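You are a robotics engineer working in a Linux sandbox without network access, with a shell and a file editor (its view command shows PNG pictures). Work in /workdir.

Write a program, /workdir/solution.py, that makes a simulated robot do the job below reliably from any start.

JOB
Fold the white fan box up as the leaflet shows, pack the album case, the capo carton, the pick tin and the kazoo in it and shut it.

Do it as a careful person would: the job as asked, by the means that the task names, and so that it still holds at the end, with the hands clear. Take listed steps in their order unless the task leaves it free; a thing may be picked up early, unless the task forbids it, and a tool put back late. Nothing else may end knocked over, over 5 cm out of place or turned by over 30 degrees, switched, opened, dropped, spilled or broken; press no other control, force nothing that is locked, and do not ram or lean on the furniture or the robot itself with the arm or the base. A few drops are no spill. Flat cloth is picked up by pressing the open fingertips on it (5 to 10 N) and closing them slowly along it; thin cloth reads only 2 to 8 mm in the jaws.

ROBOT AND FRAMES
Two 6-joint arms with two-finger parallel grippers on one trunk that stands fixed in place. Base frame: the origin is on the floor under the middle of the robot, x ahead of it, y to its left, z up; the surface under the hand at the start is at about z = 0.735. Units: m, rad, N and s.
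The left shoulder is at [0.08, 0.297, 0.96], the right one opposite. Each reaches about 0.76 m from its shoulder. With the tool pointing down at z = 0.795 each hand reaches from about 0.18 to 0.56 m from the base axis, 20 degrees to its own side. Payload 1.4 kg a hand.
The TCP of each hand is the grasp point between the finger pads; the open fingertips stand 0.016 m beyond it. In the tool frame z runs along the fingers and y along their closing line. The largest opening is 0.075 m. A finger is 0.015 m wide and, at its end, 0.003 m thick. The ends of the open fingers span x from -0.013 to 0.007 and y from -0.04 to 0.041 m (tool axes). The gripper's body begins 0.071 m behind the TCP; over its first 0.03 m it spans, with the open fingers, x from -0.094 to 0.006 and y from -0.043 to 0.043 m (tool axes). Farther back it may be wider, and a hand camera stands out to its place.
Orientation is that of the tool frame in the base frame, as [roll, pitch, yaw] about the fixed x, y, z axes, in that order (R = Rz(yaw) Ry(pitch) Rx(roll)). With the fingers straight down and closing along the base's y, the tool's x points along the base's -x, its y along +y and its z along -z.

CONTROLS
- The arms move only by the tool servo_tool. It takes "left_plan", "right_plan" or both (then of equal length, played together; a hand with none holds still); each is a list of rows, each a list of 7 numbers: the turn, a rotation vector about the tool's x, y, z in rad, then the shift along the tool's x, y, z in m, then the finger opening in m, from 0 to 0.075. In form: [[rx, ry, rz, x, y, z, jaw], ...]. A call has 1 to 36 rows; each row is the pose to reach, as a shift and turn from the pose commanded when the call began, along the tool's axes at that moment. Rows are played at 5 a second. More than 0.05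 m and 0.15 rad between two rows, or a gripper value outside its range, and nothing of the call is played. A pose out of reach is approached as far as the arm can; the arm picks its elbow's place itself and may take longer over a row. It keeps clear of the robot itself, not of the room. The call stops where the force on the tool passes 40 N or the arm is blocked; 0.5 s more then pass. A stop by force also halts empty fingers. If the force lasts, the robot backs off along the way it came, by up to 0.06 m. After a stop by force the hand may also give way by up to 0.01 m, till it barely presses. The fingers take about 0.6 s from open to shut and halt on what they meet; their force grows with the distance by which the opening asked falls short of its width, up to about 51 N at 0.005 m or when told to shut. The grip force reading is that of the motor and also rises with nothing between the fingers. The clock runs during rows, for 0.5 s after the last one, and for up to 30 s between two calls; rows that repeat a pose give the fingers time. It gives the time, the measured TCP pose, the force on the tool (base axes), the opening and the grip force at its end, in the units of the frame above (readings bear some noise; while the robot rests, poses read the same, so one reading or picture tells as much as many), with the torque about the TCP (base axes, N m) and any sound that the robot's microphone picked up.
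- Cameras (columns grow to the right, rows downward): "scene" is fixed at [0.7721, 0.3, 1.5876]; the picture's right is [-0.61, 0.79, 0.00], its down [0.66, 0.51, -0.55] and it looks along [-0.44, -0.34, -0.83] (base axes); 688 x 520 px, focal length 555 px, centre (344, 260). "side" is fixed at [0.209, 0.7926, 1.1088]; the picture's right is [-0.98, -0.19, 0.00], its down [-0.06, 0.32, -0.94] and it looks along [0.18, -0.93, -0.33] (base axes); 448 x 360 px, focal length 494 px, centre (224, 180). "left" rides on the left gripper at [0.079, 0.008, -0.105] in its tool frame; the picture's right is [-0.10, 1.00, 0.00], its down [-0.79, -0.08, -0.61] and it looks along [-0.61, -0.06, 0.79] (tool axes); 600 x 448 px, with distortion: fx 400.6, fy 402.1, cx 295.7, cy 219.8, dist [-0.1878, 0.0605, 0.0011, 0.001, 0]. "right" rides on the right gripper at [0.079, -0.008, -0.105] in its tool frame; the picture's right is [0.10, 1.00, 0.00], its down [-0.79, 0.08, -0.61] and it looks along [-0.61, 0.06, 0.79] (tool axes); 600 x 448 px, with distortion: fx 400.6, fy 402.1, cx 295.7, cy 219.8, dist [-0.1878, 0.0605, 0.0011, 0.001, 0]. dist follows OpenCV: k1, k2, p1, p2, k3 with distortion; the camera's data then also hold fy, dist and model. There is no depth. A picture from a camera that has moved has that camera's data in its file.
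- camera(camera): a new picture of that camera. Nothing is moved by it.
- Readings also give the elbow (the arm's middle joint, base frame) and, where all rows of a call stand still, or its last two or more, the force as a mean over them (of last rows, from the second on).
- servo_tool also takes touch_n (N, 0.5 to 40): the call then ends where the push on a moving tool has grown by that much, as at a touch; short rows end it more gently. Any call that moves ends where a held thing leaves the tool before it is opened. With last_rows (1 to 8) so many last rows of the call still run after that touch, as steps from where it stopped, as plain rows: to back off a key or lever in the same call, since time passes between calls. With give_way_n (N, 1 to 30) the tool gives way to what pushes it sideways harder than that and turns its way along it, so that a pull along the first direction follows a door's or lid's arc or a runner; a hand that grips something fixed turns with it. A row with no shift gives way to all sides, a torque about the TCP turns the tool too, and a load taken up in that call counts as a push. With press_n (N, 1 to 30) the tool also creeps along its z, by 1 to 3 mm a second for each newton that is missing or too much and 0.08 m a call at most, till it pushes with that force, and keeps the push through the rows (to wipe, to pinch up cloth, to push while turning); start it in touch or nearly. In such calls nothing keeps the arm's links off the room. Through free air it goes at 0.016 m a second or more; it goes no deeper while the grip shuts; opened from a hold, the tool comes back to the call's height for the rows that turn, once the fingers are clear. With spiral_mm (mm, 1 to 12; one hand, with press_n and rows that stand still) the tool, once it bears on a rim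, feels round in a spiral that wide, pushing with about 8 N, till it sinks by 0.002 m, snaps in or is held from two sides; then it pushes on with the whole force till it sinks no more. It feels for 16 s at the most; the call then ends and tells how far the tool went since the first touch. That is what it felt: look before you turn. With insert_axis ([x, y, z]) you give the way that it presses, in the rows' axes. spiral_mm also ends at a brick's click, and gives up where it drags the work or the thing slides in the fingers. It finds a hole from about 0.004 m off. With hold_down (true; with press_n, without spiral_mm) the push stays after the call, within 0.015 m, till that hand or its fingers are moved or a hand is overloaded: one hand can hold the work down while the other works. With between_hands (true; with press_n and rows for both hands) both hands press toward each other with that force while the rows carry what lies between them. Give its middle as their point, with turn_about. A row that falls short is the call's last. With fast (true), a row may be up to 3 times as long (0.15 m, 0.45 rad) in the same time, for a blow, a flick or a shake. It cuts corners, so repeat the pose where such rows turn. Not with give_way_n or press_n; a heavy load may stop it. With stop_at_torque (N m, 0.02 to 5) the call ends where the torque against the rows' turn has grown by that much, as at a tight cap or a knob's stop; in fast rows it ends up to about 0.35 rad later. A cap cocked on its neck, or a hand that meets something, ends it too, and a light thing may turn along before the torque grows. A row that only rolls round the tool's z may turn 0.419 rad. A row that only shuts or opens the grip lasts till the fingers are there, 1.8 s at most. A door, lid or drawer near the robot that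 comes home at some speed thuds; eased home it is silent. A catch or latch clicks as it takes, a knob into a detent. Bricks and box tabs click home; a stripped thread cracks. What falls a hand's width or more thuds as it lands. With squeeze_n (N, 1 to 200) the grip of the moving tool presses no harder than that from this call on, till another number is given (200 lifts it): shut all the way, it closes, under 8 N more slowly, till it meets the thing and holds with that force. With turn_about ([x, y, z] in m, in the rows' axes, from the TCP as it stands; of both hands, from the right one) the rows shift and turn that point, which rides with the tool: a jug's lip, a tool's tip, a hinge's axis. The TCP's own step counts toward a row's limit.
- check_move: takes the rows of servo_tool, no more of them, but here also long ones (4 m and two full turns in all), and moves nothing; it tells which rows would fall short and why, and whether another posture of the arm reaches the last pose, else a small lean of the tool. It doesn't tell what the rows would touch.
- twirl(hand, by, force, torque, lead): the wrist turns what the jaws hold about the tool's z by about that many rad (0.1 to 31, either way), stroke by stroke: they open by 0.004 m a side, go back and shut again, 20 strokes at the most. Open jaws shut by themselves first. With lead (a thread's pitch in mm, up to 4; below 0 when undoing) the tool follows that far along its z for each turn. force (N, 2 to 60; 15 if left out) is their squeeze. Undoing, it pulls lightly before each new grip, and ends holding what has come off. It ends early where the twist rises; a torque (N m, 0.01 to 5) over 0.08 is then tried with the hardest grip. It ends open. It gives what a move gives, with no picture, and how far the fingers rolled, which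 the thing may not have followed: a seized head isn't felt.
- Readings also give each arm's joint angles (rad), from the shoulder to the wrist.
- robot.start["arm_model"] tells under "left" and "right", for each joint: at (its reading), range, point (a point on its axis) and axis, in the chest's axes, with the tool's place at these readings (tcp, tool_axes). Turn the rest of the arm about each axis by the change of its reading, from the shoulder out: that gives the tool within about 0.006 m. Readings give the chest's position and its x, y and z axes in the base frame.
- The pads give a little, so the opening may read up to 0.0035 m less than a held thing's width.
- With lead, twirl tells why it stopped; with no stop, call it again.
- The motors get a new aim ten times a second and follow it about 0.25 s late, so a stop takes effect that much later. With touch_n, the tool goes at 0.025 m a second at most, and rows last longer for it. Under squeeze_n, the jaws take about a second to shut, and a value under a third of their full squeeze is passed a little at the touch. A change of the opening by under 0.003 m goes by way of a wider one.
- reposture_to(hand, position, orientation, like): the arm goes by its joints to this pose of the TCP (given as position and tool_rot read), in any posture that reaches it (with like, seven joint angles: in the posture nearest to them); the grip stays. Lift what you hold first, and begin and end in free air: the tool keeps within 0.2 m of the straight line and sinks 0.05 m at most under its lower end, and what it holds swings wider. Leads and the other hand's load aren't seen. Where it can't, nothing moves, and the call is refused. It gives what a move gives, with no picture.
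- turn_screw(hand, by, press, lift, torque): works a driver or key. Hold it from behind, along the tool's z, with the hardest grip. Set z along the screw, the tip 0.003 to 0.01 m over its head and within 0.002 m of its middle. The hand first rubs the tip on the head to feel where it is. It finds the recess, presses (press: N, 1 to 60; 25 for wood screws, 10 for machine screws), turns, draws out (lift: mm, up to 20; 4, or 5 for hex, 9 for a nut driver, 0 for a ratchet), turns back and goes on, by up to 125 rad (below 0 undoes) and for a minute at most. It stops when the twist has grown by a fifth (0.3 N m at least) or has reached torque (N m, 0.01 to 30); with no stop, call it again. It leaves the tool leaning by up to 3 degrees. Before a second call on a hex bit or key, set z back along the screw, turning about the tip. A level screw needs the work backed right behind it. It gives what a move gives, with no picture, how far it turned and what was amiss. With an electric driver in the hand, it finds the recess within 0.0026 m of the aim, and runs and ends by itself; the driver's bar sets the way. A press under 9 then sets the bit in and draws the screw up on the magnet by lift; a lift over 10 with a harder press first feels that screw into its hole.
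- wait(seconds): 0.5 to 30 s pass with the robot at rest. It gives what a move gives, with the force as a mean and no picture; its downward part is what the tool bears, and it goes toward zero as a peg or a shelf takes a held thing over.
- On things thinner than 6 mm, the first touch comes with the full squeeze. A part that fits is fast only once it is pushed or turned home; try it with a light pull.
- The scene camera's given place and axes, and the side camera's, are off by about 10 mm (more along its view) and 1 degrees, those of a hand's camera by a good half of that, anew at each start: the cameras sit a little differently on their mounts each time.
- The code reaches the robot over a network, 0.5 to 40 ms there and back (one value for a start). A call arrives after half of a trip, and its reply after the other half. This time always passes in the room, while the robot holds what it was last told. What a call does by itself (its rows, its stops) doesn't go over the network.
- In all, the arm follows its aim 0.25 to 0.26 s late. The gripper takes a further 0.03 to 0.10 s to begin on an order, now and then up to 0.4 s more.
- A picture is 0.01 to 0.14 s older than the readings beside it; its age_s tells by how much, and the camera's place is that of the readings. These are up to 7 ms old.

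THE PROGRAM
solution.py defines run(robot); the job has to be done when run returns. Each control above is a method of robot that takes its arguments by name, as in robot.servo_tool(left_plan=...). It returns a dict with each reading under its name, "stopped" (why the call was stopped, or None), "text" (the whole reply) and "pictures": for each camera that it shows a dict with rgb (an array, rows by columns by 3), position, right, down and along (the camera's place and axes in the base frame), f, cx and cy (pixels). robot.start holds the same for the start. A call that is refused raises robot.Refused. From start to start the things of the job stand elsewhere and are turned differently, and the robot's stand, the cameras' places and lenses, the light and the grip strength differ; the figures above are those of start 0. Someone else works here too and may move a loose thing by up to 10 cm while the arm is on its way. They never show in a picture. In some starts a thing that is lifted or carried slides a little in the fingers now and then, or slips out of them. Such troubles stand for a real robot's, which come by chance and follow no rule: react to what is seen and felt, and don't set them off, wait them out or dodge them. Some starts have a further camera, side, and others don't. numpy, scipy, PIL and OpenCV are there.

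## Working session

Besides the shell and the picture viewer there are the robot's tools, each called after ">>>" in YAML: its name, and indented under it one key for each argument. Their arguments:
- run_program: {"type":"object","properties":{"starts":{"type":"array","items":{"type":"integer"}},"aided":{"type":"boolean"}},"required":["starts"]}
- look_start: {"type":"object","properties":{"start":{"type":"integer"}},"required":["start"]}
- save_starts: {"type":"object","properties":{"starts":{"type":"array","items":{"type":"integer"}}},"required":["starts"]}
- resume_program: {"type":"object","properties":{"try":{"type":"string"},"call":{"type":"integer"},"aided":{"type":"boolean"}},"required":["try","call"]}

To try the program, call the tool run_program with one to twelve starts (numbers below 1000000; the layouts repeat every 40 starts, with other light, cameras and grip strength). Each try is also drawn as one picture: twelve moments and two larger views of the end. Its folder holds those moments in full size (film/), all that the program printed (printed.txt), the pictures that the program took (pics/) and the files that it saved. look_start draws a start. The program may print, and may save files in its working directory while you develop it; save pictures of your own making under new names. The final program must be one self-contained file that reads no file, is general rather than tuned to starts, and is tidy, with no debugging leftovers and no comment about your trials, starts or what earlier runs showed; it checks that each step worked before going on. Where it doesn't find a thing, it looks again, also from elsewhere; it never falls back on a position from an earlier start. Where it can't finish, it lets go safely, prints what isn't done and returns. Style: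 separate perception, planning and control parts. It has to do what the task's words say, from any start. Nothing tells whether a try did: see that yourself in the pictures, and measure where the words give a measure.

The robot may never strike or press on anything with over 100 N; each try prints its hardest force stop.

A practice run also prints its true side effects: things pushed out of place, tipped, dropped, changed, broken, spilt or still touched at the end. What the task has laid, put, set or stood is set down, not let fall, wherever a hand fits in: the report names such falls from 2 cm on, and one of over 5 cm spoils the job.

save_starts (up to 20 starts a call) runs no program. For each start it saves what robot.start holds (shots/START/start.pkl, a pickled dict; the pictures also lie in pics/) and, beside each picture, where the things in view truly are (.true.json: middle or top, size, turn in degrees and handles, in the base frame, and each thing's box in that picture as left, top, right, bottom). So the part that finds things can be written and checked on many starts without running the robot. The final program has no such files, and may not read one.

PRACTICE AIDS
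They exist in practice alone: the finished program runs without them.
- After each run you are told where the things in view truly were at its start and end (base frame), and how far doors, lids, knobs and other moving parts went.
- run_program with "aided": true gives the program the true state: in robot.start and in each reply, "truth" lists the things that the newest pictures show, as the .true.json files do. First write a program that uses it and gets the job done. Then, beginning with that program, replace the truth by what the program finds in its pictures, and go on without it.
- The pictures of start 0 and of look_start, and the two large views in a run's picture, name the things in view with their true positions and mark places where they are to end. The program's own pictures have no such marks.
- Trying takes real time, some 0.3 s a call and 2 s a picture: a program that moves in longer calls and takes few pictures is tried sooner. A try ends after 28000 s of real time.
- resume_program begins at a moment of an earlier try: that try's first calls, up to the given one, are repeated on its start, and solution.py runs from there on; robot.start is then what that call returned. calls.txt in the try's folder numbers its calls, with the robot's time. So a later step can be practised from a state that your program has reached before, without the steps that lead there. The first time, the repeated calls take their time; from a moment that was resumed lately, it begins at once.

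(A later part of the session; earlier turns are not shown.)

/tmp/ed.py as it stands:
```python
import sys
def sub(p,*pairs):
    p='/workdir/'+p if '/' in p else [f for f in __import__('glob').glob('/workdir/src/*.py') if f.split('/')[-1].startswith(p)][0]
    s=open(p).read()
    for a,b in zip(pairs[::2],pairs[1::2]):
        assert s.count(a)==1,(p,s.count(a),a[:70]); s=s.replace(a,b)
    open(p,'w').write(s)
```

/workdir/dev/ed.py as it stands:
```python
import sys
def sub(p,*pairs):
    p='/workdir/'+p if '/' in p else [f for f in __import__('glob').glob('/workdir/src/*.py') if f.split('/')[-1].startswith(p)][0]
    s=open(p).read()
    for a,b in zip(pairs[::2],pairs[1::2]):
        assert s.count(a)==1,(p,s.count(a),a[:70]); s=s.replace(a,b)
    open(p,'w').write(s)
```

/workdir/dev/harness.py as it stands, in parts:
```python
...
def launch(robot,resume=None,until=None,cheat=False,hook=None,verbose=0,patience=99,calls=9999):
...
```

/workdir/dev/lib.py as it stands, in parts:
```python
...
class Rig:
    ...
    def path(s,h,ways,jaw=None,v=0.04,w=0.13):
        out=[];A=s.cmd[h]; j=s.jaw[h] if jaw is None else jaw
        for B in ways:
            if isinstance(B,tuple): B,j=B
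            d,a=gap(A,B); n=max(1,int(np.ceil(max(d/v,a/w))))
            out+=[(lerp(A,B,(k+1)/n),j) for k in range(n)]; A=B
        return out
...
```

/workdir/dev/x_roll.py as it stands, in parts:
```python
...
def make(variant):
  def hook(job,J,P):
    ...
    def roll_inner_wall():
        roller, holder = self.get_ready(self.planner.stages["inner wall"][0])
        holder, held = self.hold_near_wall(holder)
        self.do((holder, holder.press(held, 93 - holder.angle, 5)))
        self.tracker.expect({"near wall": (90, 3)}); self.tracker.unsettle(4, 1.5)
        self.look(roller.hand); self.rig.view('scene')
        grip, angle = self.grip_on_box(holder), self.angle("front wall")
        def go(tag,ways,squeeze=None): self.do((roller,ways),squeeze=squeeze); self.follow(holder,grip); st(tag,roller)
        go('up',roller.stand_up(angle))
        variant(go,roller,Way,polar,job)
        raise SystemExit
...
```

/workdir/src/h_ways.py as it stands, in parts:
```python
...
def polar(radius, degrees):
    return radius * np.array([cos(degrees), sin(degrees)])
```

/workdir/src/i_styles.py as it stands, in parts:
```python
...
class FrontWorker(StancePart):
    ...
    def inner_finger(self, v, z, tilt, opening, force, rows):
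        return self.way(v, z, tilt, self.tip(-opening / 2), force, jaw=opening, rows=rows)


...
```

>>> resume_program:
  try: "063_start0"
  call: 152
  aided: true

```text
start 0: the program ran to its end; ended at 457 s after 20 calls; force stops 0; side effects: fan box inner is still touched; fan box right side is still touched; picture: runs/070_start0/film.png
truly, at the start (base frame, m): white fan box middle [0.335, -0.064, 0.736], turned -172.0 degrees; album case middle [0.357, 0.255, 0.754], turned -84.0 degrees; white fan box inside top [0.335, -0.066, 0.738], turned -172.0 degrees; capo carton middle [0.432, 0.265, 0.755], turned -81.0 degrees; pick tin middle [0.279, 0.245, 0.753], turned -87.0 degrees; kazoo middle [0.501, 0.274, 0.756], turned -86.0 degrees; white fan box right side middle [0.218, -0.081, 0.736], turned to 0.0 degrees (shut 90.0, open 0.0); white fan box front wall middle [0.32, 0.043, 0.736], turned to -0.0 degrees (shut 90.0, open 0.0); white fan box right front ear middle [0.203, 0.026, 0.736], turned to -0.0 degrees (shut 90.0, open 0.0); white fan box wall top middle [0.316, 0.073, 0.736], turned to -0.0 degrees (shut 90.0, open 0.0); white fan box inner wall middle [0.312, 0.102, 0.736], turned to 0.0 degrees (shut 90.0, open 0.0); white fan box right back ear middle [0.233, -0.187, 0.736], turned to 0.0 degrees (shut 90.0, open 0.0); white fan box back wall middle [0.35, -0.171, 0.736], turned to -0.0 degrees (shut 90.0, open 0.0); white fan box left side middle [0.452, -0.048, 0.736], turned to 0.0 degrees (shut 90.0, open 0.0); white fan box left front ear middle [0.437, 0.059, 0.736], turned to -0.0 degrees (shut 90.0, open 0.0); goods board middle [0.39, 0.259, 0.739], turned -82.0 degrees
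truly, at the end (base frame, m): white fan box middle [0.422, -0.142, 0.736], turned -175.0 degrees; album case middle [0.357, 0.255, 0.754], turned -84.0 degrees; capo carton middle [0.432, 0.265, 0.755], turned -81.0 degrees; pick tin middle [0.279, 0.245, 0.753], turned -87.0 degrees; kazoo middle [0.501, 0.274, 0.756], turned -86.0 degrees; white fan box front wall middle [0.414, -0.061, 0.763], turned to 89.6 degrees (shut 90.0, open 0.0); white fan box inner wall middle [0.415, -0.071, 0.766], turned to 103.4 degrees (shut 90.0, open 0.0); white fan box wall top middle [0.415, -0.064, 0.791], turned to 67.3 degrees (shut 90.0, open 0.0); white fan box right side middle [0.331, -0.15, 0.763], turned to 91.7 degrees (shut 90.0, open 0.0); white fan box right back ear middle [0.368, -0.229, 0.762], turned to 82.8 degrees (shut 90.0, open 0.0); white fan box left front ear middle [0.477, -0.058, 0.764], turned to 89.6 degrees (shut 90.0, open 0.0); white fan box right front ear middle [0.353, -0.07, 0.762], turned to 89.6 degrees (shut 90.0, open 0.0); white fan box left side middle [0.514, -0.134, 0.763], turned to 88.2 degrees (shut 90.0, open 0.0); white fan box back wall middle [0.432, -0.25, 0.736], turned to 0.1 degrees (shut 90.0, open 0.0); white fan box left back ear middle [0.492, -0.217, 0.764], turned to 83.9 degrees (shut 90.0, open 0.0); white fan box right lid wing middle [0.334, -0.365, 0.737], turned to 0.2 degrees (shut 90.0, open 0.0)
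truly, parts that move: white fan box right side turns from 90 (shut) to 0 (open) degrees: 0 at the start, 0 to 92 on the way, 91.7 at the end; white fan box front wall turns from 90 (shut) to 0 (open) degrees: -0 at the start, -0 to 90.5 on the way, 89.6 at the end; white fan box right front ear turns from 90 (shut) to 0 (open) degrees: -0 at the start, -0 to 90 on the way, 89.6 at the end; white fan box wall top turns from 90 (shut) to 0 (open) degrees: -0 at the start, -0 to 69.8 on the way, 67.3 at the end; white fan box inner wall turns from 90 (shut) to 0 (open) degrees: 0 at the start, 0 to 111.5 on the way, 103.4 at the end; white fan box right back ear turns from 90 (shut) to 0 (open) degrees: 0 at the start, 0 to 82.9 on the way, 82.8 at the end; white fan box back wall turns from 90 (shut) to 0 (open) degrees: -0 at the start, -0 to 0.1 on the way, 0.1 at the end; white fan box left side turns from 90 (shut) to 0 (open) degrees: 0 at the start, 0 to 89.3 on the way, 88.2 at the end
```

```bash
cd /workdir; cat $(ls -d runs/* | tail -1)/trace.txt | tail -n +7
```

```text
r90 A [11. 40. 64.] w30.0 g0 F [-1.  2. 13.] FW=90.5 WT=64.2 IW=9.8 FS=77.8 ffe=114.0 NS=92.0 nfe=90.0
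p A [11. 35. 46.] w65.9 g0 F [-2.  1.  6.] FW=90.2 WT=67.2 IW=34.7 FS=89.3 ffe=111.0 NS=92.0 nfe=90.0
c20 A [12. 58. 44.] w21.6 g11 F [-1.  2.  6.] FW=90.1 WT=68.1 IW=56.9 FS=86.9 ffe=93.4 NS=91.7 nfe=89.7
sq A [14. 59. 45.] w21.6 g9 F [ 1. -3.  4.] FW=90.0 WT=68.3 IW=57.1 FS=86.9 ffe=93.3 NS=91.7 nfe=89.6
s A [13. 60. 42.] w19.4 g7 F [-1.  1. 13.] FW=90.0 WT=69.0 IW=65.8 FS=87.1 ffe=92.8 NS=91.7 nfe=89.6
s A [12. 68. 27.] w11.1 g16 F [ 0.  0. 15.] FW=89.9 WT=69.8 IW=104.7 FS=88.0 ffe=90.3 NS=91.7 nfe=89.6
s A [12. 69. 26.] w10.0 g12 F [ 1.  1. 18.] FW=90.0 WT=69.3 IW=107.2 FS=88.1 ffe=90.2 NS=91.7 nfe=89.6
s A [12. 69. 19.] w10.0 g11 F [-0.  1. 17.] FW=89.9 WT=69.2 IW=109.5 FS=88.2 ffe=90.0 NS=91.7 nfe=89.6
s A [11. 70. -1.] w9.2 g6 F [ 1. -2. 14.] FW=90.0 WT=68.5 IW=111.4 FS=88.3 ffe=89.6 NS=91.7 nfe=89.6
open A [12. 72. -1.] w14.3 g0 F [ 2. -3.  1.] FW=90.0 WT=68.4 IW=111.5 FS=88.3 ffe=89.6 NS=91.7 nfe=89.6
open A [11. 65. -0.] w30.2 g1 F [-0. -1.  1.] FW=89.6 WT=67.3 IW=103.4 FS=88.2 ffe=89.6 NS=91.7 nfe=89.6
end @ 172
```

```bash
cd /workdir; cat > solution.py <<'E'
import sys; sys.path.insert(0,'/workdir/dev')
import harness,x_roll
def variant(go,r,Way,polar,job):
    roll=r.roll(); go('r45',roll[:3]); go('r90',roll[3:]+[Way(rows=5)])
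    f=r.inner_finger; m=lambda z,F,t=0,**k: r.way(77.5,z,t,r.tip(),(0,-F),**k)
    B=lambda z,t,w,F,**k: r.way(84,z,t,r.tip(w/2),F,jaw=w,**k)
    go('p',[f(46,54,-6,66,(0,-9),4),f(46,44,-10,66,(0,-5),4),Way(rows=2)])
    for k in range(2):
        go('c24',[B(40,-22,24,(0,-3),rows=10,gliding=True),Way(rows=2)],200)
        go('s',[B(36,-15,24,(0,-12),rows=4),Way(rows=1)])
        go('s',[B(32,-8,24,(0,-12),rows=4),Way(rows=1)])
        go('s',[B(30,0,24,(0,-6),rows=4),Way(rows=1)])
        go('sq',[m(36,4,jaw=0,rows=8)],11)
        go('s',[m(26,13,rows=4),Way(rows=1)])
        go('s',[m(10,15,rows=6),Way(rows=1)])
        go('open',[Way(jaw=24,pushes=[],rows=4)],200)
def run(robot): harness.launch(robot,resume='/workdir/runs/063_start0/inner_wall.pkl',hook=x_roll.make(variant))
E
```

```text
(no output)
```

>>> resume_program:
  try: "063_start0"
  call: 152
  aided: true

```text
start 0: the program ran to its end; ended at 472 s after 28 calls; force stops 0; side effects: fan box front is still touched; fan box roll is still touched; fan box inner is still touched; fan box right side is still touched; picture: runs/071_start0/film.png
truly, at the start (base frame, m): white fan box middle [0.335, -0.064, 0.736], turned -172.0 degrees; album case middle [0.357, 0.255, 0.754], turned -84.0 degrees; white fan box inside top [0.335, -0.066, 0.738], turned -172.0 degrees; capo carton middle [0.432, 0.265, 0.755], turned -81.0 degrees; pick tin middle [0.279, 0.245, 0.753], turned -87.0 degrees; kazoo middle [0.501, 0.274, 0.756], turned -86.0 degrees; white fan box right side middle [0.218, -0.081, 0.736], turned to 0.0 degrees (shut 90.0, open 0.0); white fan box front wall middle [0.32, 0.043, 0.736], turned to -0.0 degrees (shut 90.0, open 0.0); white fan box right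 front ear middle [0.203, 0.026, 0.736], turned to -0.0 degrees (shut 90.0, open 0.0); white fan box wall top middle [0.316, 0.073, 0.736], turned to -0.0 degrees (shut 90.0, open 0.0); white fan box inner wall middle [0.312, 0.102, 0.736], turned to 0.0 degrees (shut 90.0, open 0.0); white fan box right back ear middle [0.233, -0.187, 0.736], turned to 0.0 degrees (shut 90.0, open 0.0); white fan box back wall middle [0.35, -0.171, 0.736], turned to -0.0 degrees (shut 90.0, open 0.0); white fan box left side middle [0.452, -0.048, 0.736], turned to 0.0 degrees (shut 90.0, open 0.0); white fan box left front ear middle [0.437, 0.059, 0.736], turned to -0.0 degrees (shut 90.0, open 0.0); goods board middle [0.39, 0.259, 0.739], turned -82.0 degrees
truly, at the end (base frame, m): white fan box middle [0.425, -0.143, 0.736], turned -175.0 degrees; album case middle [0.357, 0.255, 0.754], turned -84.0 degrees; capo carton middle [0.432, 0.265, 0.755], turned -81.0 degrees; pick tin middle [0.279, 0.245, 0.753], turned -87.0 degrees; kazoo middle [0.501, 0.274, 0.756], turned -86.0 degrees; white fan box wall top middle [0.415, -0.027, 0.78], turned to 41.8 degrees (shut 90.0, open 0.0); white fan box front wall middle [0.417, -0.045, 0.757], turned to 48.6 degrees (shut 90.0, open 0.0); white fan box inner wall middle [0.415, -0.028, 0.809], turned to 2.0 degrees (shut 90.0, open 0.0); white fan box right side middle [0.335, -0.151, 0.763], turned to 92.0 degrees (shut 90.0, open 0.0); white fan box right back ear middle [0.371, -0.23, 0.762], turned to 82.8 degrees (shut 90.0, open 0.0); white fan box left front ear middle [0.49, -0.053, 0.77], turned to 78.0 degrees (shut 90.0, open 0.0); white fan box right front ear middle [0.358, -0.071, 0.762], turned to 89.9 degrees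 (shut 90.0, open 0.0); white fan box back wall middle [0.435, -0.251, 0.736], turned to 0.1 degrees (shut 90.0, open 0.0); white fan box left side middle [0.524, -0.135, 0.762], turned to 72.9 degrees (shut 90.0, open 0.0); white fan box left back ear middle [0.504, -0.218, 0.77], turned to 83.9 degrees (shut 90.0, open 0.0); white fan box right lid wing middle [0.337, -0.367, 0.737], turned to 0.1 degrees (shut 90.0, open 0.0)
truly, parts that move: white fan box right side turns from 90 (shut) to 0 (open) degrees: 0 at the start, 0 to 92 on the way, 92 at the end; white fan box front wall turns from 90 (shut) to 0 (open) degrees: -0 at the start, -0 to 90.5 on the way, 48.6 at the end; white fan box right front ear turns from 90 (shut) to 0 (open) degrees: -0 at the start, -0 to 90 on the way, 89.9 at the end; white fan box wall top turns from 90 (shut) to 0 (open) degrees: -0 at the start, -0 to 64.4 on the way, 41.8 at the end; white fan box inner wall turns from 90 (shut) to 0 (open) degrees: 0 at the start, -6.8 to 13.1 on the way, 2 at the end; white fan box right back ear turns from 90 (shut) to 0 (open) degrees: 0 at the start, 0 to 82.9 on the way, 82.8 at the end; white fan box back wall turns from 90 (shut) to 0 (open) degrees: -0 at the start, -0 to 0.1 on the way, 0.1 at the end; white fan box left side turns from 90 (shut) to 0 (open) degrees: 0 at the start, 0 to 77.9 on the way, 72.9 at the end
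```

```bash
cd /workdir; cat $(ls -d runs/* | tail -1)/trace.txt | tail -n +7
```

```text
r90 A [12. 39. 64.] w30.0 g0 F [-1.  2. 13.] FW=90.5 WT=64.4 IW=9.3 FS=77.9 ffe=113.8 NS=92.0 nfe=90.0
p A [-3. 66. 18.] w65.9 g0 F [ 1. -2. -0.] FW=39.2 WT=31.2 IW=1.1 FS=77.6 ffe=78.0 NS=92.0 nfe=90.0
c24 A [-1. 85. 28.] w23.8 g1 F [ 1.  0. -0.] FW=48.7 WT=24.7 IW=-0.6 FS=77.6 ffe=78.0 NS=92.0 nfe=89.9
s A [-2. 93. 13.] w24.0 g2 F [-1.  5.  9.] FW=34.6 WT=42.3 IW=2.1 FS=77.6 ffe=78.0 NS=92.0 nfe=89.9
s A [-3. 92. 14.] w24.3 g3 F [-1.  4. 11.] FW=41.0 WT=42.5 IW=1.9 FS=77.6 ffe=78.0 NS=92.0 nfe=89.9
s A [-3. 90. 16.] w24.3 g2 F [-1.  6.  5.] FW=49.8 WT=42.2 IW=1.5 FS=77.6 ffe=78.0 NS=92.0 nfe=89.9
sq A [-1. 87. 29.] w10.3 g7 F [ 1. -1.  4.] FW=70.7 WT=21.6 IW=-2.5 FS=75.0 ffe=83.4 NS=92.0 nfe=89.9
s A [-2. 87. 26.] w10.8 g10 F [ 0.  0. 19.] FW=68.7 WT=23.8 IW=-2.5 FS=75.0 ffe=82.7 NS=92.0 nfe=89.9
s A [-2. 88. 24.] w11.6 g14 F [-3.  3. 24.] FW=66.8 WT=25.9 IW=-2.5 FS=75.0 ffe=82.0 NS=92.0 nfe=89.9
open A [-2. 93. 14.] w24.8 g7 F [-3.  2.  7.] FW=46.3 WT=45.0 IW=1.6 FS=75.0 ffe=78.0 NS=92.0 nfe=89.9
  [172] ['lock_front:149'] stopped in row 3 (left hand): the held thing left the tool; the commanded pose is now the measured one
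c24 A [ 1. 85. 27.] w23.8 g1 F [1. 1. 2.] FW=47.8 WT=25.8 IW=-0.5 FS=75.0 ffe=77.9 NS=92.0 nfe=89.9
s A [-1. 93. 13.] w24.3 g3 F [-1.  5. 11.] FW=35.1 WT=42.7 IW=1.6 FS=75.0 ffe=77.9 NS=92.0 nfe=89.9
s A [-1. 92. 14.] w24.3 g4 F [-2.  6. 13.] FW=41.8 WT=43.1 IW=1.6 FS=75.0 ffe=77.9 NS=92.0 nfe=89.9
s A [-2. 90. 15.] w24.3 g4 F [-3.  7.  7.] FW=50.1 WT=42.7 IW=1.4 FS=75.0 ffe=77.9 NS=92.0 nfe=89.9
sq A [ 1. 78. 32.] w2.7 g12 F [ 3. -3.  5.] FW=89.3 WT=4.5 IW=-6.8 FS=72.9 ffe=89.4 NS=92.0 nfe=89.9
s A [ 2. 78. 30.] w2.7 g12 F [-2.  2. 20.] FW=89.3 WT=4.4 IW=-6.7 FS=72.9 ffe=89.4 NS=92.0 nfe=89.9
s A [ 1. 78. 28.] w2.7 g12 F [-2.  1. 26.] FW=89.5 WT=4.0 IW=-6.7 FS=72.9 ffe=89.4 NS=92.0 nfe=89.9
open A [-1. 92. 14.] w24.3 g4 F [-5.  7.  9.] FW=48.6 WT=41.8 IW=2.0 FS=72.9 ffe=78.0 NS=92.0 nfe=89.9
end @ 180
```

```bash
cd /workdir; PYTHONPATH=dev python - <<'E'
from ed import sub
sub('i_','''return self.way(v, z, tilt, self.tip(-opening / 2), force, jaw=opening, rows=rows)''','''return self.way(v, z, tilt, self.tip(-opening / 2), force, jaw=opening, rows=rows, gliding=True)''',
'''            self.inner_finger(106, 85, -32, 10, (-2.3, 0.6), 3), self.inner_finger(84, 84, -32, 30, (-3, 0), 4)]''',
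'''            self.inner_finger(106, 80, -32, 25, (-2.3, 0.6), 4), self.inner_finger(84, 77, -32, 56, (-2.5, 0), 5)]''',
'''[80, 57]), tilt, 30,''','''[80, 57]), tilt, 56,''')
E
cat > solution.py <<'E'
import sys; sys.path.insert(0,'/workdir/dev')
import harness,x_roll
def variant(go,r,Way,polar,job):
    roll=r.roll(); go('r45',roll[:3]); go('r90',roll[3:]+[Way(rows=5)])
    f=r.inner_finger; m=lambda z,F,t=0,**k: r.way(77.5,z,t,r.tip(),(0,-F),**k)
    B=lambda z,t,w,F,**k: r.way(84,z,t,r.tip(w/2),F,jaw=w,**k)
    go('p',[f(52,52,-12,56,(0,-11),4),f(50,46,-14,56,(0,-7),4),Way(rows=2)])
    for k in range(2):
        go('c24',[B(40,-22,24,(0,-3),rows=10,gliding=True),Way(rows=2)],200)
        go('s',[B(36,-15,24,(0,-12),rows=4),Way(rows=1)])
        go('s',[B(32,-8,24,(0,-12),rows=4),Way(rows=1)])
        go('s',[B(30,0,24,(0,-6),rows=4),Way(rows=1)])
        go('sq',[m(36,4,jaw=0,rows=8)],11)
        go('s',[m(26,13,rows=4),Way(rows=1)])
        go('s',[m(10,15,rows=6),Way(rows=1)])
        go('open',[Way(jaw=24,pushes=[],rows=4)],200)
def run(robot): harness.launch(robot,resume='/workdir/runs/063_start0/inner_wall.pkl',hook=x_roll.make(variant))
E
```

```text
(no output)
```

>>> resume_program:
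  try: "063_start0"
  call: 152
  aided: true

```text
start 0: the program ran to its end; ended at 471 s after 27 calls; force stops 0; side effects: fan box front is still touched; fan box roll is still touched; fan box inner is still touched; fan box right side is still touched; picture: runs/072_start0/film.png
truly, at the start (base frame, m): white fan box middle [0.335, -0.064, 0.736], turned -172.0 degrees; album case middle [0.357, 0.255, 0.754], turned -84.0 degrees; white fan box inside top [0.335, -0.066, 0.738], turned -172.0 degrees; capo carton middle [0.432, 0.265, 0.755], turned -81.0 degrees; pick tin middle [0.279, 0.245, 0.753], turned -87.0 degrees; kazoo middle [0.501, 0.274, 0.756], turned -86.0 degrees; white fan box right side middle [0.218, -0.081, 0.736], turned to 0.0 degrees (shut 90.0, open 0.0); white fan box front wall middle [0.32, 0.043, 0.736], turned to -0.0 degrees (shut 90.0, open 0.0); white fan box right front ear middle [0.203, 0.026, 0.736], turned to -0.0 degrees (shut 90.0, open 0.0); white fan box wall top middle [0.316, 0.073, 0.736], turned to -0.0 degrees (shut 90.0, open 0.0); white fan box inner wall middle [0.312, 0.102, 0.736], turned to 0.0 degrees (shut 90.0, open 0.0); white fan box right back ear middle [0.233, -0.187, 0.736], turned to 0.0 degrees (shut 90.0, open 0.0); white fan box back wall middle [0.35, -0.171, 0.736], turned to -0.0 degrees (shut 90.0, open 0.0); white fan box left side middle [0.452, -0.048, 0.736], turned to 0.0 degrees (shut 90.0, open 0.0); white fan box left front ear middle [0.437, 0.059, 0.736], turned to -0.0 degrees (shut 90.0, open 0.0); goods board middle [0.39, 0.259, 0.739], turned -82.0 degrees
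truly, at the end (base frame, m): white fan box middle [0.422, -0.144, 0.736], turned -175.0 degrees; album case middle [0.357, 0.255, 0.754], turned -84.0 degrees; capo carton middle [0.432, 0.265, 0.755], turned -81.0 degrees; pick tin middle [0.279, 0.245, 0.753], turned -87.0 degrees; kazoo middle [0.501, 0.274, 0.756], turned -86.0 degrees; white fan box wall top middle [0.416, -0.066, 0.791], turned to 74.0 degrees (shut 90.0, open 0.0); white fan box inner wall middle [0.418, -0.094, 0.788], turned to 25.0 degrees (shut 90.0, open 0.0); white fan box right side middle [0.331, -0.151, 0.763], turned to 91.9 degrees (shut 90.0, open 0.0); white fan box front wall middle [0.415, -0.063, 0.763], turned to 89.1 degrees (shut 90.0, open 0.0); white fan box right back ear middle [0.367, -0.231, 0.762], turned to 82.8 degrees (shut 90.0, open 0.0); white fan box left front ear middle [0.479, -0.063, 0.765], turned to 94.2 degrees (shut 90.0, open 0.0); white fan box right front ear middle [0.354, -0.071, 0.762], turned to 89.6 degrees (shut 90.0, open 0.0); white fan box left side middle [0.514, -0.137, 0.763], turned to 86.8 degrees (shut 90.0, open 0.0); white fan box back wall middle [0.43, -0.252, 0.736], turned to 0.1 degrees (shut 90.0, open 0.0); white fan box left back ear middle [0.492, -0.22, 0.765], turned to 83.9 degrees (shut 90.0, open 0.0); white fan box right lid wing middle [0.332, -0.367, 0.737], turned to 0.1 degrees (shut 90.0, open 0.0)
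truly, parts that move: white fan box right side turns from 90 (shut) to 0 (open) degrees: 0 at the start, 0 to 92 on the way, 91.9 at the end; white fan box front wall turns from 90 (shut) to 0 (open) degrees: -0 at the start, -0 to 90.4 on the way, 89.1 at the end; white fan box right front ear turns from 90 (shut) to 0 (open) degrees: -0 at the start, -0 to 90 on the way, 89.6 at the end; white fan box wall top turns from 90 (shut) to 0 (open) degrees: -0 at the start, -0 to 76.3 on the way, 74 at the end; white fan box inner wall turns from 90 (shut) to 0 (open) degrees: 0 at the start, 0 to 26.5 on the way, 25 at the end; white fan box right back ear turns from 90 (shut) to 0 (open) degrees: 0 at the start, 0 to 82.9 on the way, 82.8 at the end; white fan box back wall turns from 90 (shut) to 0 (open) degrees: -0 at the start, -0 to 0.1 on the way, 0.1 at the end; white fan box left side turns from 90 (shut) to 0 (open) degrees: 0 at the start, 0 to 89.9 on the way, 86.8 at the end
```

```bash
cd /workdir; cat $(ls -d runs/* | tail -1)/trace.txt | tail -n +5
```

```text
up A [12. 79. 83.] w55.6 g0 F [-0.  2.  0.] FW=88.1 WT=8.1 IW=3.8 FS=68.5 ffe=88.8 NS=92.0 nfe=89.5
r45 A [10. 55. 73.] w55.4 g0 F [1. 5. 4.] FW=90.4 WT=39.3 IW=12.4 FS=70.0 ffe=103.3 NS=92.0 nfe=89.8
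r90 A [10. 46. 58.] w55.9 g0 F [ 0.  3. 12.] FW=90.3 WT=67.4 IW=15.0 FS=81.3 ffe=117.1 NS=92.0 nfe=90.0
p A [12. 48. 56.] w55.6 g0 F [-1.  1. 10.] FW=90.1 WT=69.3 IW=15.9 FS=82.7 ffe=118.1 NS=92.0 nfe=89.9
c24 A [13. 58. 57.] w24.8 g4 F [ 1. -1.  3.] FW=89.4 WT=72.1 IW=11.2 FS=83.2 ffe=112.1 NS=92.0 nfe=89.9
s A [11. 55. 55.] w24.3 g2 F [-2.  4. 15.] FW=89.4 WT=73.1 IW=14.0 FS=84.6 ffe=113.1 NS=92.0 nfe=89.9
s A [10. 54. 51.] w24.0 g0 F [-4.  5. 20.] FW=89.3 WT=74.5 IW=21.5 FS=88.0 ffe=111.0 NS=92.0 nfe=89.9
s A [10. 56. 50.] w24.0 g0 F [-4.  3. 13.] FW=89.1 WT=75.0 IW=21.8 FS=88.4 ffe=110.8 NS=91.9 nfe=89.6
sq A [13. 60. 52.] w20.3 g7 F [-0.  0.  8.] FW=88.9 WT=75.2 IW=21.4 FS=88.2 ffe=109.9 NS=91.9 nfe=89.6
s A [12. 59. 49.] w20.0 g7 F [-3.  3. 20.] FW=88.9 WT=76.0 IW=22.5 FS=88.9 ffe=109.9 NS=91.8 nfe=89.6
s A [11. 60. 44.] w20.0 g7 F [-4.  3. 27.] FW=88.8 WT=76.3 IW=24.6 FS=89.9 ffe=109.7 NS=91.7 nfe=89.6
open A [12. 59. 47.] w23.8 g0 F [-5.  6. 14.] FW=88.7 WT=76.3 IW=23.8 FS=89.2 ffe=107.2 NS=91.8 nfe=89.6
c24 A [13. 58. 61.] w24.3 g0 F [ 1. -0.  5.] FW=90.0 WT=59.7 IW=14.4 FS=84.5 ffe=95.4 NS=92.0 nfe=89.6
s A [11. 54. 57.] w24.0 g0 F [-2.  2. 16.] FW=90.1 WT=65.5 IW=15.3 FS=85.0 ffe=96.4 NS=92.0 nfe=89.7
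s A [11. 53. 53.] w24.0 g0 F [-3.  3. 18.] FW=90.0 WT=69.2 IW=20.7 FS=85.5 ffe=96.8 NS=92.0 nfe=89.7
s A [10. 55. 50.] w24.0 g0 F [-3.  3. 12.] FW=89.7 WT=71.9 IW=26.0 FS=86.6 ffe=96.3 NS=92.0 nfe=89.7
sq A [13. 58. 51.] w22.4 g7 F [ 1. -0.  7.] FW=89.5 WT=72.6 IW=25.9 FS=86.7 ffe=95.9 NS=91.9 nfe=89.6
s A [13. 56. 48.] w22.4 g7 F [-1.  0. 22.] FW=89.4 WT=73.4 IW=26.5 FS=86.9 ffe=95.6 NS=91.9 nfe=89.6
s A [11. 57. 45.] w22.4 g7 F [-3.  1. 28.] FW=89.2 WT=73.9 IW=26.5 FS=87.0 ffe=95.4 NS=91.8 nfe=89.6
open A [13. 56. 48.] w24.6 g4 F [-5.  3. 15.] FW=89.1 WT=74.0 IW=25.0 FS=86.8 ffe=94.2 NS=91.9 nfe=89.6
end @ 179
```

```bash
cd /workdir
cat > solution.py <<'E'
import sys; sys.path.insert(0,'/workdir/dev')
import harness,x_roll,numpy as np
def variant(go,r,Way,polar,job):
    roll=r.roll(); go('r60',roll[:4]+[Way(rows=2)])
    f=r.inner_finger; m=lambda z,F,t=0,**k: r.way(77.5,z,t,r.tip(),(0,-F),**k)
    B=lambda z,t,w,F,**k: r.way(84,z,t,r.tip(w/2),F,jaw=w,gliding=True,**k)
    def P(a,b,c,rad): return np.array([81.5+3,1.5])+polar(53,a)+polar(7,a+b)+polar(rad,a+b+c)+polar(1.5,a+b+c-90)
    go('h',[f(*P(88,62,12,28),-22,56,(0,-8),4),Way(rows=2)])
    for a,b in((75,72),(62,82),(50,92),(40,102)):
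        go('pull',[f(*P(a,b,10,28),-22,60,(0,-7.5),4),Way(rows=1)])
    go('hold',[Way(rows=12)])
    go('rel',[f(*P(48,80,8,30),-25,66,(-2,-4),4),f(*P(58,62,8,32),-28,66,(-2.5,-2),4),Way(rows=1)])
    go('raise',[f(*P(a,58,8,34),-30,66,polar(3.2,a+66+90),3) for a in(70,80,90)]+[Way(rows=1)])
    go('B',[B(44,-30,48,(-4,-3),rows=5),Way(rows=2)])
    go('p',[B(42,-15,45,(-4,-9),rows=4),Way(rows=1)])
    go('p',[B(38,0,44,(-4,-10),rows=4),Way(rows=1)])
    go('d',[B(14,0,44,(-3,-7),rows=6),Way(rows=1)])
    go('c16',[m(14,4,jaw=16,rows=10,gliding=True),Way(rows=1)])
    go('c12',[Way(pushes=[],jaw=12,rows=3),Way(rows=1)])
    go('c8',[Way(jaw=8.5,rows=5,gliding=True),Way(rows=3)])
    go('open',[Way(jaw=30,rows=4)])
def run(robot): harness.launch(robot,resume='/workdir/runs/063_start0/inner_wall.pkl',hook=x_roll.make(variant))
E
```

```text
(no output)
```

>>> resume_program:
  try: "063_start0"
  call: 152
  aided: true

```text
start 0: the program ran to its end; ended at 472 s after 28 calls; force stops 0; side effects: fan box inner is still touched; fan box right side is still touched; picture: runs/073_start0/film.png
truly, at the start (base frame, m): white fan box middle [0.335, -0.064, 0.736], turned -172.0 degrees; album case middle [0.357, 0.255, 0.754], turned -84.0 degrees; white fan box inside top [0.335, -0.066, 0.738], turned -172.0 degrees; capo carton middle [0.432, 0.265, 0.755], turned -81.0 degrees; pick tin middle [0.279, 0.245, 0.753], turned -87.0 degrees; kazoo middle [0.501, 0.274, 0.756], turned -86.0 degrees; white fan box right side middle [0.218, -0.081, 0.736], turned to 0.0 degrees (shut 90.0, open 0.0); white fan box front wall middle [0.32, 0.043, 0.736], turned to -0.0 degrees (shut 90.0, open 0.0); white fan box right front ear middle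 [0.203, 0.026, 0.736], turned to -0.0 degrees (shut 90.0, open 0.0); white fan box wall top middle [0.316, 0.073, 0.736], turned to -0.0 degrees (shut 90.0, open 0.0); white fan box inner wall middle [0.312, 0.102, 0.736], turned to 0.0 degrees (shut 90.0, open 0.0); white fan box right back ear middle [0.233, -0.187, 0.736], turned to 0.0 degrees (shut 90.0, open 0.0); white fan box back wall middle [0.35, -0.171, 0.736], turned to -0.0 degrees (shut 90.0, open 0.0); white fan box left side middle [0.452, -0.048, 0.736], turned to 0.0 degrees (shut 90.0, open 0.0); white fan box left front ear middle [0.437, 0.059, 0.736], turned to -0.0 degrees (shut 90.0, open 0.0); goods board middle [0.39, 0.259, 0.739], turned -82.0 degrees
truly, at the end (base frame, m): white fan box middle [0.429, -0.142, 0.736], turned -174.0 degrees; album case middle [0.357, 0.255, 0.754], turned -84.0 degrees; white fan box inside top [0.429, -0.144, 0.738], turned -174.0 degrees; capo carton middle [0.432, 0.265, 0.755], turned -81.0 degrees; pick tin middle [0.279, 0.245, 0.753], turned -87.0 degrees; kazoo middle [0.501, 0.274, 0.756], turned -86.0 degrees; white fan box front wall middle [0.421, -0.06, 0.763], turned to 88.8 degrees (shut 90.0, open 0.0); white fan box inner wall middle [0.422, -0.074, 0.767], turned to 93.6 degrees (shut 90.0, open 0.0); white fan box wall top middle [0.421, -0.063, 0.791], turned to 70.7 degrees (shut 90.0, open 0.0); white fan box right side middle [0.338, -0.151, 0.763], turned to 91.6 degrees (shut 90.0, open 0.0); white fan box right back ear middle [0.375, -0.23, 0.762], turned to 82.8 degrees (shut 90.0, open 0.0); white fan box left front ear middle [0.484, -0.058, 0.764], turned to 89.5 degrees (shut 90.0, open 0.0); white fan box right front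 ear middle [0.36, -0.07, 0.762], turned to 89.6 degrees (shut 90.0, open 0.0); white fan box left side middle [0.521, -0.133, 0.763], turned to 87.9 degrees (shut 90.0, open 0.0); white fan box back wall middle [0.439, -0.25, 0.736], turned to 0.1 degrees (shut 90.0, open 0.0); white fan box left back ear middle [0.5, -0.217, 0.764], turned to 83.8 degrees (shut 90.0, open 0.0)
truly, parts that move: white fan box right side turns from 90 (shut) to 0 (open) degrees: 0 at the start, 0 to 92 on the way, 91.6 at the end; white fan box front wall turns from 90 (shut) to 0 (open) degrees: -0 at the start, -0 to 90.4 on the way, 88.8 at the end; white fan box right front ear turns from 90 (shut) to 0 (open) degrees: -0 at the start, -0 to 89.9 on the way, 89.6 at the end; white fan box wall top turns from 90 (shut) to 0 (open) degrees: -0 at the start, -0 to 99.7 on the way, 70.7 at the end; white fan box inner wall turns from 90 (shut) to 0 (open) degrees: 0 at the start, 0 to 110.4 on the way, 93.6 at the end; white fan box right back ear turns from 90 (shut) to 0 (open) degrees: 0 at the start, 0 to 82.9 on the way, 82.8 at the end; white fan box back wall turns from 90 (shut) to 0 (open) degrees: -0 at the start, -0 to 0.2 on the way, 0.1 at the end; white fan box left side turns from 90 (shut) to 0 (open) degrees: 0 at the start, 0 to 88.3 on the way, 87.9 at the end
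```

```bash
cd /workdir; cat $(ls -d runs/* | tail -1)/trace.txt | tail -n +5
```

```text
up A [13. 79. 83.] w55.6 g0 F [-1.  3. -0.] FW=87.8 WT=8.0 IW=3.7 FS=68.6 ffe=88.7 NS=92.0 nfe=89.5
r60 A [11. 49. 67.] w55.6 g0 F [-0.  5.  5.] FW=90.4 WT=53.3 IW=12.3 FS=73.2 ffe=110.2 NS=92.0 nfe=89.9
h A [13. 50. 67.] w55.9 g1 F [-0. -1.  6.] FW=90.4 WT=53.9 IW=12.3 FS=73.4 ffe=110.5 NS=92.0 nfe=89.9
pull A [14. 64. 69.] w60.2 g1 F [ 1. -2.  5.] FW=79.1 WT=59.4 IW=12.1 FS=73.6 ffe=93.8 NS=92.0 nfe=89.9
pull A [14. 79. 65.] w60.2 g1 F [ 3. -2.  5.] FW=62.1 WT=74.2 IW=11.9 FS=75.4 ffe=80.5 NS=92.0 nfe=89.9
pull A [13. 99. 52.] w59.9 g0 F [ 2. -0.  4.] FW=33.8 WT=96.3 IW=10.6 FS=76.6 ffe=77.8 NS=92.0 nfe=89.9
pull A [ 12. 112.  43.] w59.9 g0 F [1. 2. 4.] FW=18.3 WT=99.7 IW=8.9 FS=76.6 ffe=77.8 NS=92.0 nfe=89.9
hold A [ 12. 112.  42.] w59.9 g0 F [2. 1. 4.] FW=17.8 WT=99.7 IW=8.9 FS=76.6 ffe=77.8 NS=92.0 nfe=89.9
rel A [ 7. 93. 72.] w65.9 g0 F [ 1.  0. -1.] FW=55.4 WT=66.5 IW=2.5 FS=76.2 ffe=78.3 NS=92.0 nfe=89.9
raise A [ 5. 52. 66.] w65.9 g0 F [-1.  3.  2.] FW=84.7 WT=71.0 IW=2.6 FS=76.1 ffe=106.6 NS=92.0 nfe=89.9
B A [ 4. 38. 65.] w47.8 g0 F [-2.  4.  1.] FW=89.5 WT=71.3 IW=3.7 FS=80.1 ffe=111.8 NS=92.0 nfe=89.9
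p A [ 4. 34. 54.] w45.9 g3 F [-1.  4. 10.] FW=89.3 WT=74.2 IW=17.5 FS=86.3 ffe=114.2 NS=92.0 nfe=89.9
p A [ 5. 33. 29.] w44.8 g2 F [1. 2. 5.] FW=89.3 WT=74.5 IW=50.5 FS=87.5 ffe=92.2 NS=91.7 nfe=89.6
d A [ 4. 34.  7.] w44.3 g3 F [0. 2. 4.] FW=89.1 WT=74.7 IW=61.5 FS=87.7 ffe=91.4 NS=91.6 nfe=89.6
  [174] ['lock_front:149'] stopped in row 11 (left hand): the held thing left the tool; the commanded pose is now the measured one
c16 A [ 6. 69.  1.] w15.7 g1 F [ 2. -4. -0.] FW=89.8 WT=69.6 IW=108.2 FS=88.3 ffe=89.6 NS=91.7 nfe=89.6
c12 A [ 7. 70.  8.] w11.6 g0 F [ 1. -2. -1.] FW=89.8 WT=69.7 IW=108.1 FS=88.3 ffe=89.6 NS=91.7 nfe=89.6
  [177] ['lock_front:149'] stopped in row 7 (left hand): the held thing left the tool; the commanded pose is now the measured one
  [178] ['lock_front:149'] stopped in row 2 (left hand): the held thing left the tool; the commanded pose is now the measured one
c8 A [ 3. 72. 14.] w8.9 g22 F [ 1. -1. -2.] FW=90.0 WT=69.7 IW=110.4 FS=88.3 ffe=89.8 NS=91.6 nfe=89.6
open A [ 4. 61. 15.] w30.0 g1 F [ 0. -2. -1.] FW=88.8 WT=70.7 IW=93.7 FS=87.9 ffe=89.5 NS=91.6 nfe=89.6
end @ 180
```

```bash
cd /workdir
sed -i "s/variant(go,roller,Way,polar,job)/job.holder=holder; variant(go,roller,Way,polar,job)/" dev/x_roll.py
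cat > solution.py <<'E'
import sys; sys.path.insert(0,'/workdir/dev')
import harness,x_roll,numpy as np
def variant(go,r,Way,polar,job):
    roll=r.roll(); go('r60',roll[:4]+[Way(rows=2)])
    f=r.inner_finger; m=lambda z,F,t=0,**k: r.way(77.5,z,t,r.tip(),(0,-F),**k)
    B=lambda z,t,w,F,**k: r.way(84,z,t,r.tip(w/2),F,jaw=w,gliding=True,**k)
    go('B',[B(44,-28,48,(-4,-4),rows=5),Way(rows=2)])
    go('p',[B(42,-15,45,(-4,-10),rows=4),Way(rows=1)])
    go('p',[B(38,0,44,(-4,-10),rows=4),Way(rows=1)])
    job.do((job.holder,[Way(pushes=[],rows=2),Way(jaw=14,rows=3)])); go('free',[Way(rows=1)])
    go('d',[B(16,0,44,(-2,-5),rows=6),Way(rows=1)])
    go('c16',[B(14,0,16,(-2,-2),rows=10),Way(rows=1)])
    go('c12',[B(14,0,12,(-2,-2),rows=4),Way(rows=1)])
    go('c8',[Way(jaw=8.5,rows=5,gliding=True),Way(rows=3)])
    go('open',[Way(jaw=30,pushes=[],rows=4)])
def run(robot): harness.launch(robot,resume='/workdir/runs/063_start0/inner_wall.pkl',hook=x_roll.make(variant))
E
```

```text
(no output)
```

>>> resume_program:
  try: "063_start0"
  call: 152
  aided: true

```text
start 0: the program ran to its end; ended at 456 s after 19 calls; force stops 0; side effects: fan box front is still touched; fan box roll is still touched; fan box inner is still touched; picture: runs/074_start0/film.png
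truly, at the start (base frame, m): white fan box middle [0.335, -0.064, 0.736], turned -172.0 degrees; album case middle [0.357, 0.255, 0.754], turned -84.0 degrees; white fan box inside top [0.335, -0.066, 0.738], turned -172.0 degrees; capo carton middle [0.432, 0.265, 0.755], turned -81.0 degrees; pick tin middle [0.279, 0.245, 0.753], turned -87.0 degrees; kazoo middle [0.501, 0.274, 0.756], turned -86.0 degrees; white fan box right side middle [0.218, -0.081, 0.736], turned to 0.0 degrees (shut 90.0, open 0.0); white fan box front wall middle [0.32, 0.043, 0.736], turned to -0.0 degrees (shut 90.0, open 0.0); white fan box right front ear middle [0.203, 0.026, 0.736], turned to -0.0 degrees (shut 90.0, open 0.0); white fan box wall top middle [0.316, 0.073, 0.736], turned to -0.0 degrees (shut 90.0, open 0.0); white fan box inner wall middle [0.312, 0.102, 0.736], turned to 0.0 degrees (shut 90.0, open 0.0); white fan box right back ear middle [0.233, -0.187, 0.736], turned to 0.0 degrees (shut 90.0, open 0.0); white fan box back wall middle [0.35, -0.171, 0.736], turned to -0.0 degrees (shut 90.0, open 0.0); white fan box left side middle [0.452, -0.048, 0.736], turned to 0.0 degrees (shut 90.0, open 0.0); white fan box left front ear middle [0.437, 0.059, 0.736], turned to -0.0 degrees (shut 90.0, open 0.0); goods board middle [0.39, 0.259, 0.739], turned -82.0 degrees
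truly, at the end (base frame, m): white fan box middle [0.424, -0.132, 0.741], turned -175.0 degrees; album case middle [0.357, 0.255, 0.754], turned -84.0 degrees; capo carton middle [0.432, 0.265, 0.755], turned -81.0 degrees; pick tin middle [0.279, 0.245, 0.753], turned -87.0 degrees; kazoo middle [0.501, 0.274, 0.756], turned -86.0 degrees; white fan box front wall middle [0.417, -0.047, 0.769], turned to 81.0 degrees (shut 90.0, open 0.0); white fan box inner wall middle [0.418, -0.068, 0.795], turned to 108.1 degrees (shut 90.0, open 0.0); white fan box right back ear middle [0.366, -0.22, 0.769], turned to 82.3 degrees (shut 90.0, open 0.0); white fan box wall top middle [0.416, -0.043, 0.798], turned to 4.5 degrees (shut 90.0, open 0.0); white fan box right side middle [0.33, -0.14, 0.768], turned to 84.5 degrees (shut 90.0, open 0.0); white fan box left front ear middle [0.482, -0.048, 0.771], turned to 88.2 degrees (shut 90.0, open 0.0); white fan box right front ear middle [0.352, -0.059, 0.772], turned to 88.2 degrees (shut 90.0, open 0.0); white fan box left side middle [0.517, -0.125, 0.767], turned to 84.5 degrees (shut 90.0, open 0.0); white fan box back wall middle [0.433, -0.24, 0.739], turned to 0.1 degrees (shut 90.0, open 0.0); white fan box left back ear middle [0.495, -0.208, 0.769], turned to 83.5 degrees (shut 90.0, open 0.0); white fan box right lid wing middle [0.334, -0.355, 0.739], turned to 0.2 degrees (shut 90.0, open 0.0)
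truly, parts that move: white fan box right side turns from 90 (shut) to 0 (open) degrees: 0 at the start, 0 to 92 on the way, 84.5 at the end; white fan box front wall turns from 90 (shut) to 0 (open) degrees: -0 at the start, -0 to 90.5 on the way, 81 at the end; white fan box right front ear turns from 90 (shut) to 0 (open) degrees: -0 at the start, -0 to 90.1 on the way, 88.2 at the end; white fan box wall top turns from 90 (shut) to 0 (open) degrees: -0 at the start, -0 to 68.3 on the way, 4.5 at the end; white fan box inner wall turns from 90 (shut) to 0 (open) degrees: 0 at the start, 0 to 108.1 on the way, 108.1 at the end; white fan box right back ear turns from 90 (shut) to 0 (open) degrees: 0 at the start, 0 to 82.9 on the way, 82.3 at the end; white fan box back wall turns from 90 (shut) to 0 (open) degrees: -0 at the start, -0.5 to 0.1 on the way, 0.1 at the end; white fan box left side turns from 90 (shut) to 0 (open) degrees: 0 at the start, 0 to 89.6 on the way, 84.5 at the end
```

```bash
cd /workdir; cat $(ls -d runs/* | tail -1)/trace.txt | tail -n +5
```

```text
up A [12. 79. 83.] w55.6 g0 F [-1.  3.  1.] FW=88.3 WT=7.9 IW=3.7 FS=68.6 ffe=88.9 NS=92.0 nfe=89.5
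r60 A [10. 50. 67.] w55.6 g0 F [1. 5. 5.] FW=90.4 WT=53.3 IW=12.4 FS=73.3 ffe=110.1 NS=92.0 nfe=89.9
B A [ 9. 43. 64.] w48.1 g0 F [1. 5. 4.] FW=90.5 WT=62.5 IW=10.6 FS=77.9 ffe=112.5 NS=92.0 nfe=90.0
p A [ 9. 39. 56.] w45.1 g0 F [-2.  8. 10.] FW=90.5 WT=66.5 IW=19.6 FS=83.0 ffe=116.7 NS=92.0 nfe=90.1
p A [ 8. 38. 48.] w43.7 g0 F [-2.  7. 12.] FW=90.4 WT=67.3 IW=30.6 FS=88.4 ffe=115.2 NS=92.0 nfe=90.1
free A [11. 38. 47.] w43.7 g0 F [-1.  7. 12.] FW=90.5 WT=68.3 IW=31.6 FS=89.6 ffe=115.4 NS=91.9 nfe=90.0
d A [ 6. 31.  4.] w49.7 g30 F [-3.  3.  4.] FW=80.1 WT=22.3 IW=91.2 FS=84.5 ffe=88.1 NS=84.5 nfe=88.1
c16 A [ 6. 44.  7.] w47.5 g51 F [ 2. -2. -2.] FW=81.3 WT=5.0 IW=107.8 FS=84.4 ffe=88.3 NS=84.4 nfe=88.3
c12 A [ 5. 46.  7.] w47.5 g50 F [ 2. -2. -0.] FW=81.2 WT=4.8 IW=107.9 FS=84.5 ffe=88.3 NS=84.5 nfe=88.3
c8 A [ 5. 46.  7.] w47.5 g50 F [ 1. -2. -1.] FW=81.1 WT=4.8 IW=107.9 FS=84.5 ffe=88.2 NS=84.5 nfe=88.2
open A [ 8. 52. 12.] w47.5 g50 F [ 3. -4. -2.] FW=81.0 WT=4.5 IW=108.1 FS=84.5 ffe=88.2 NS=84.5 nfe=88.2
end @ 171
```

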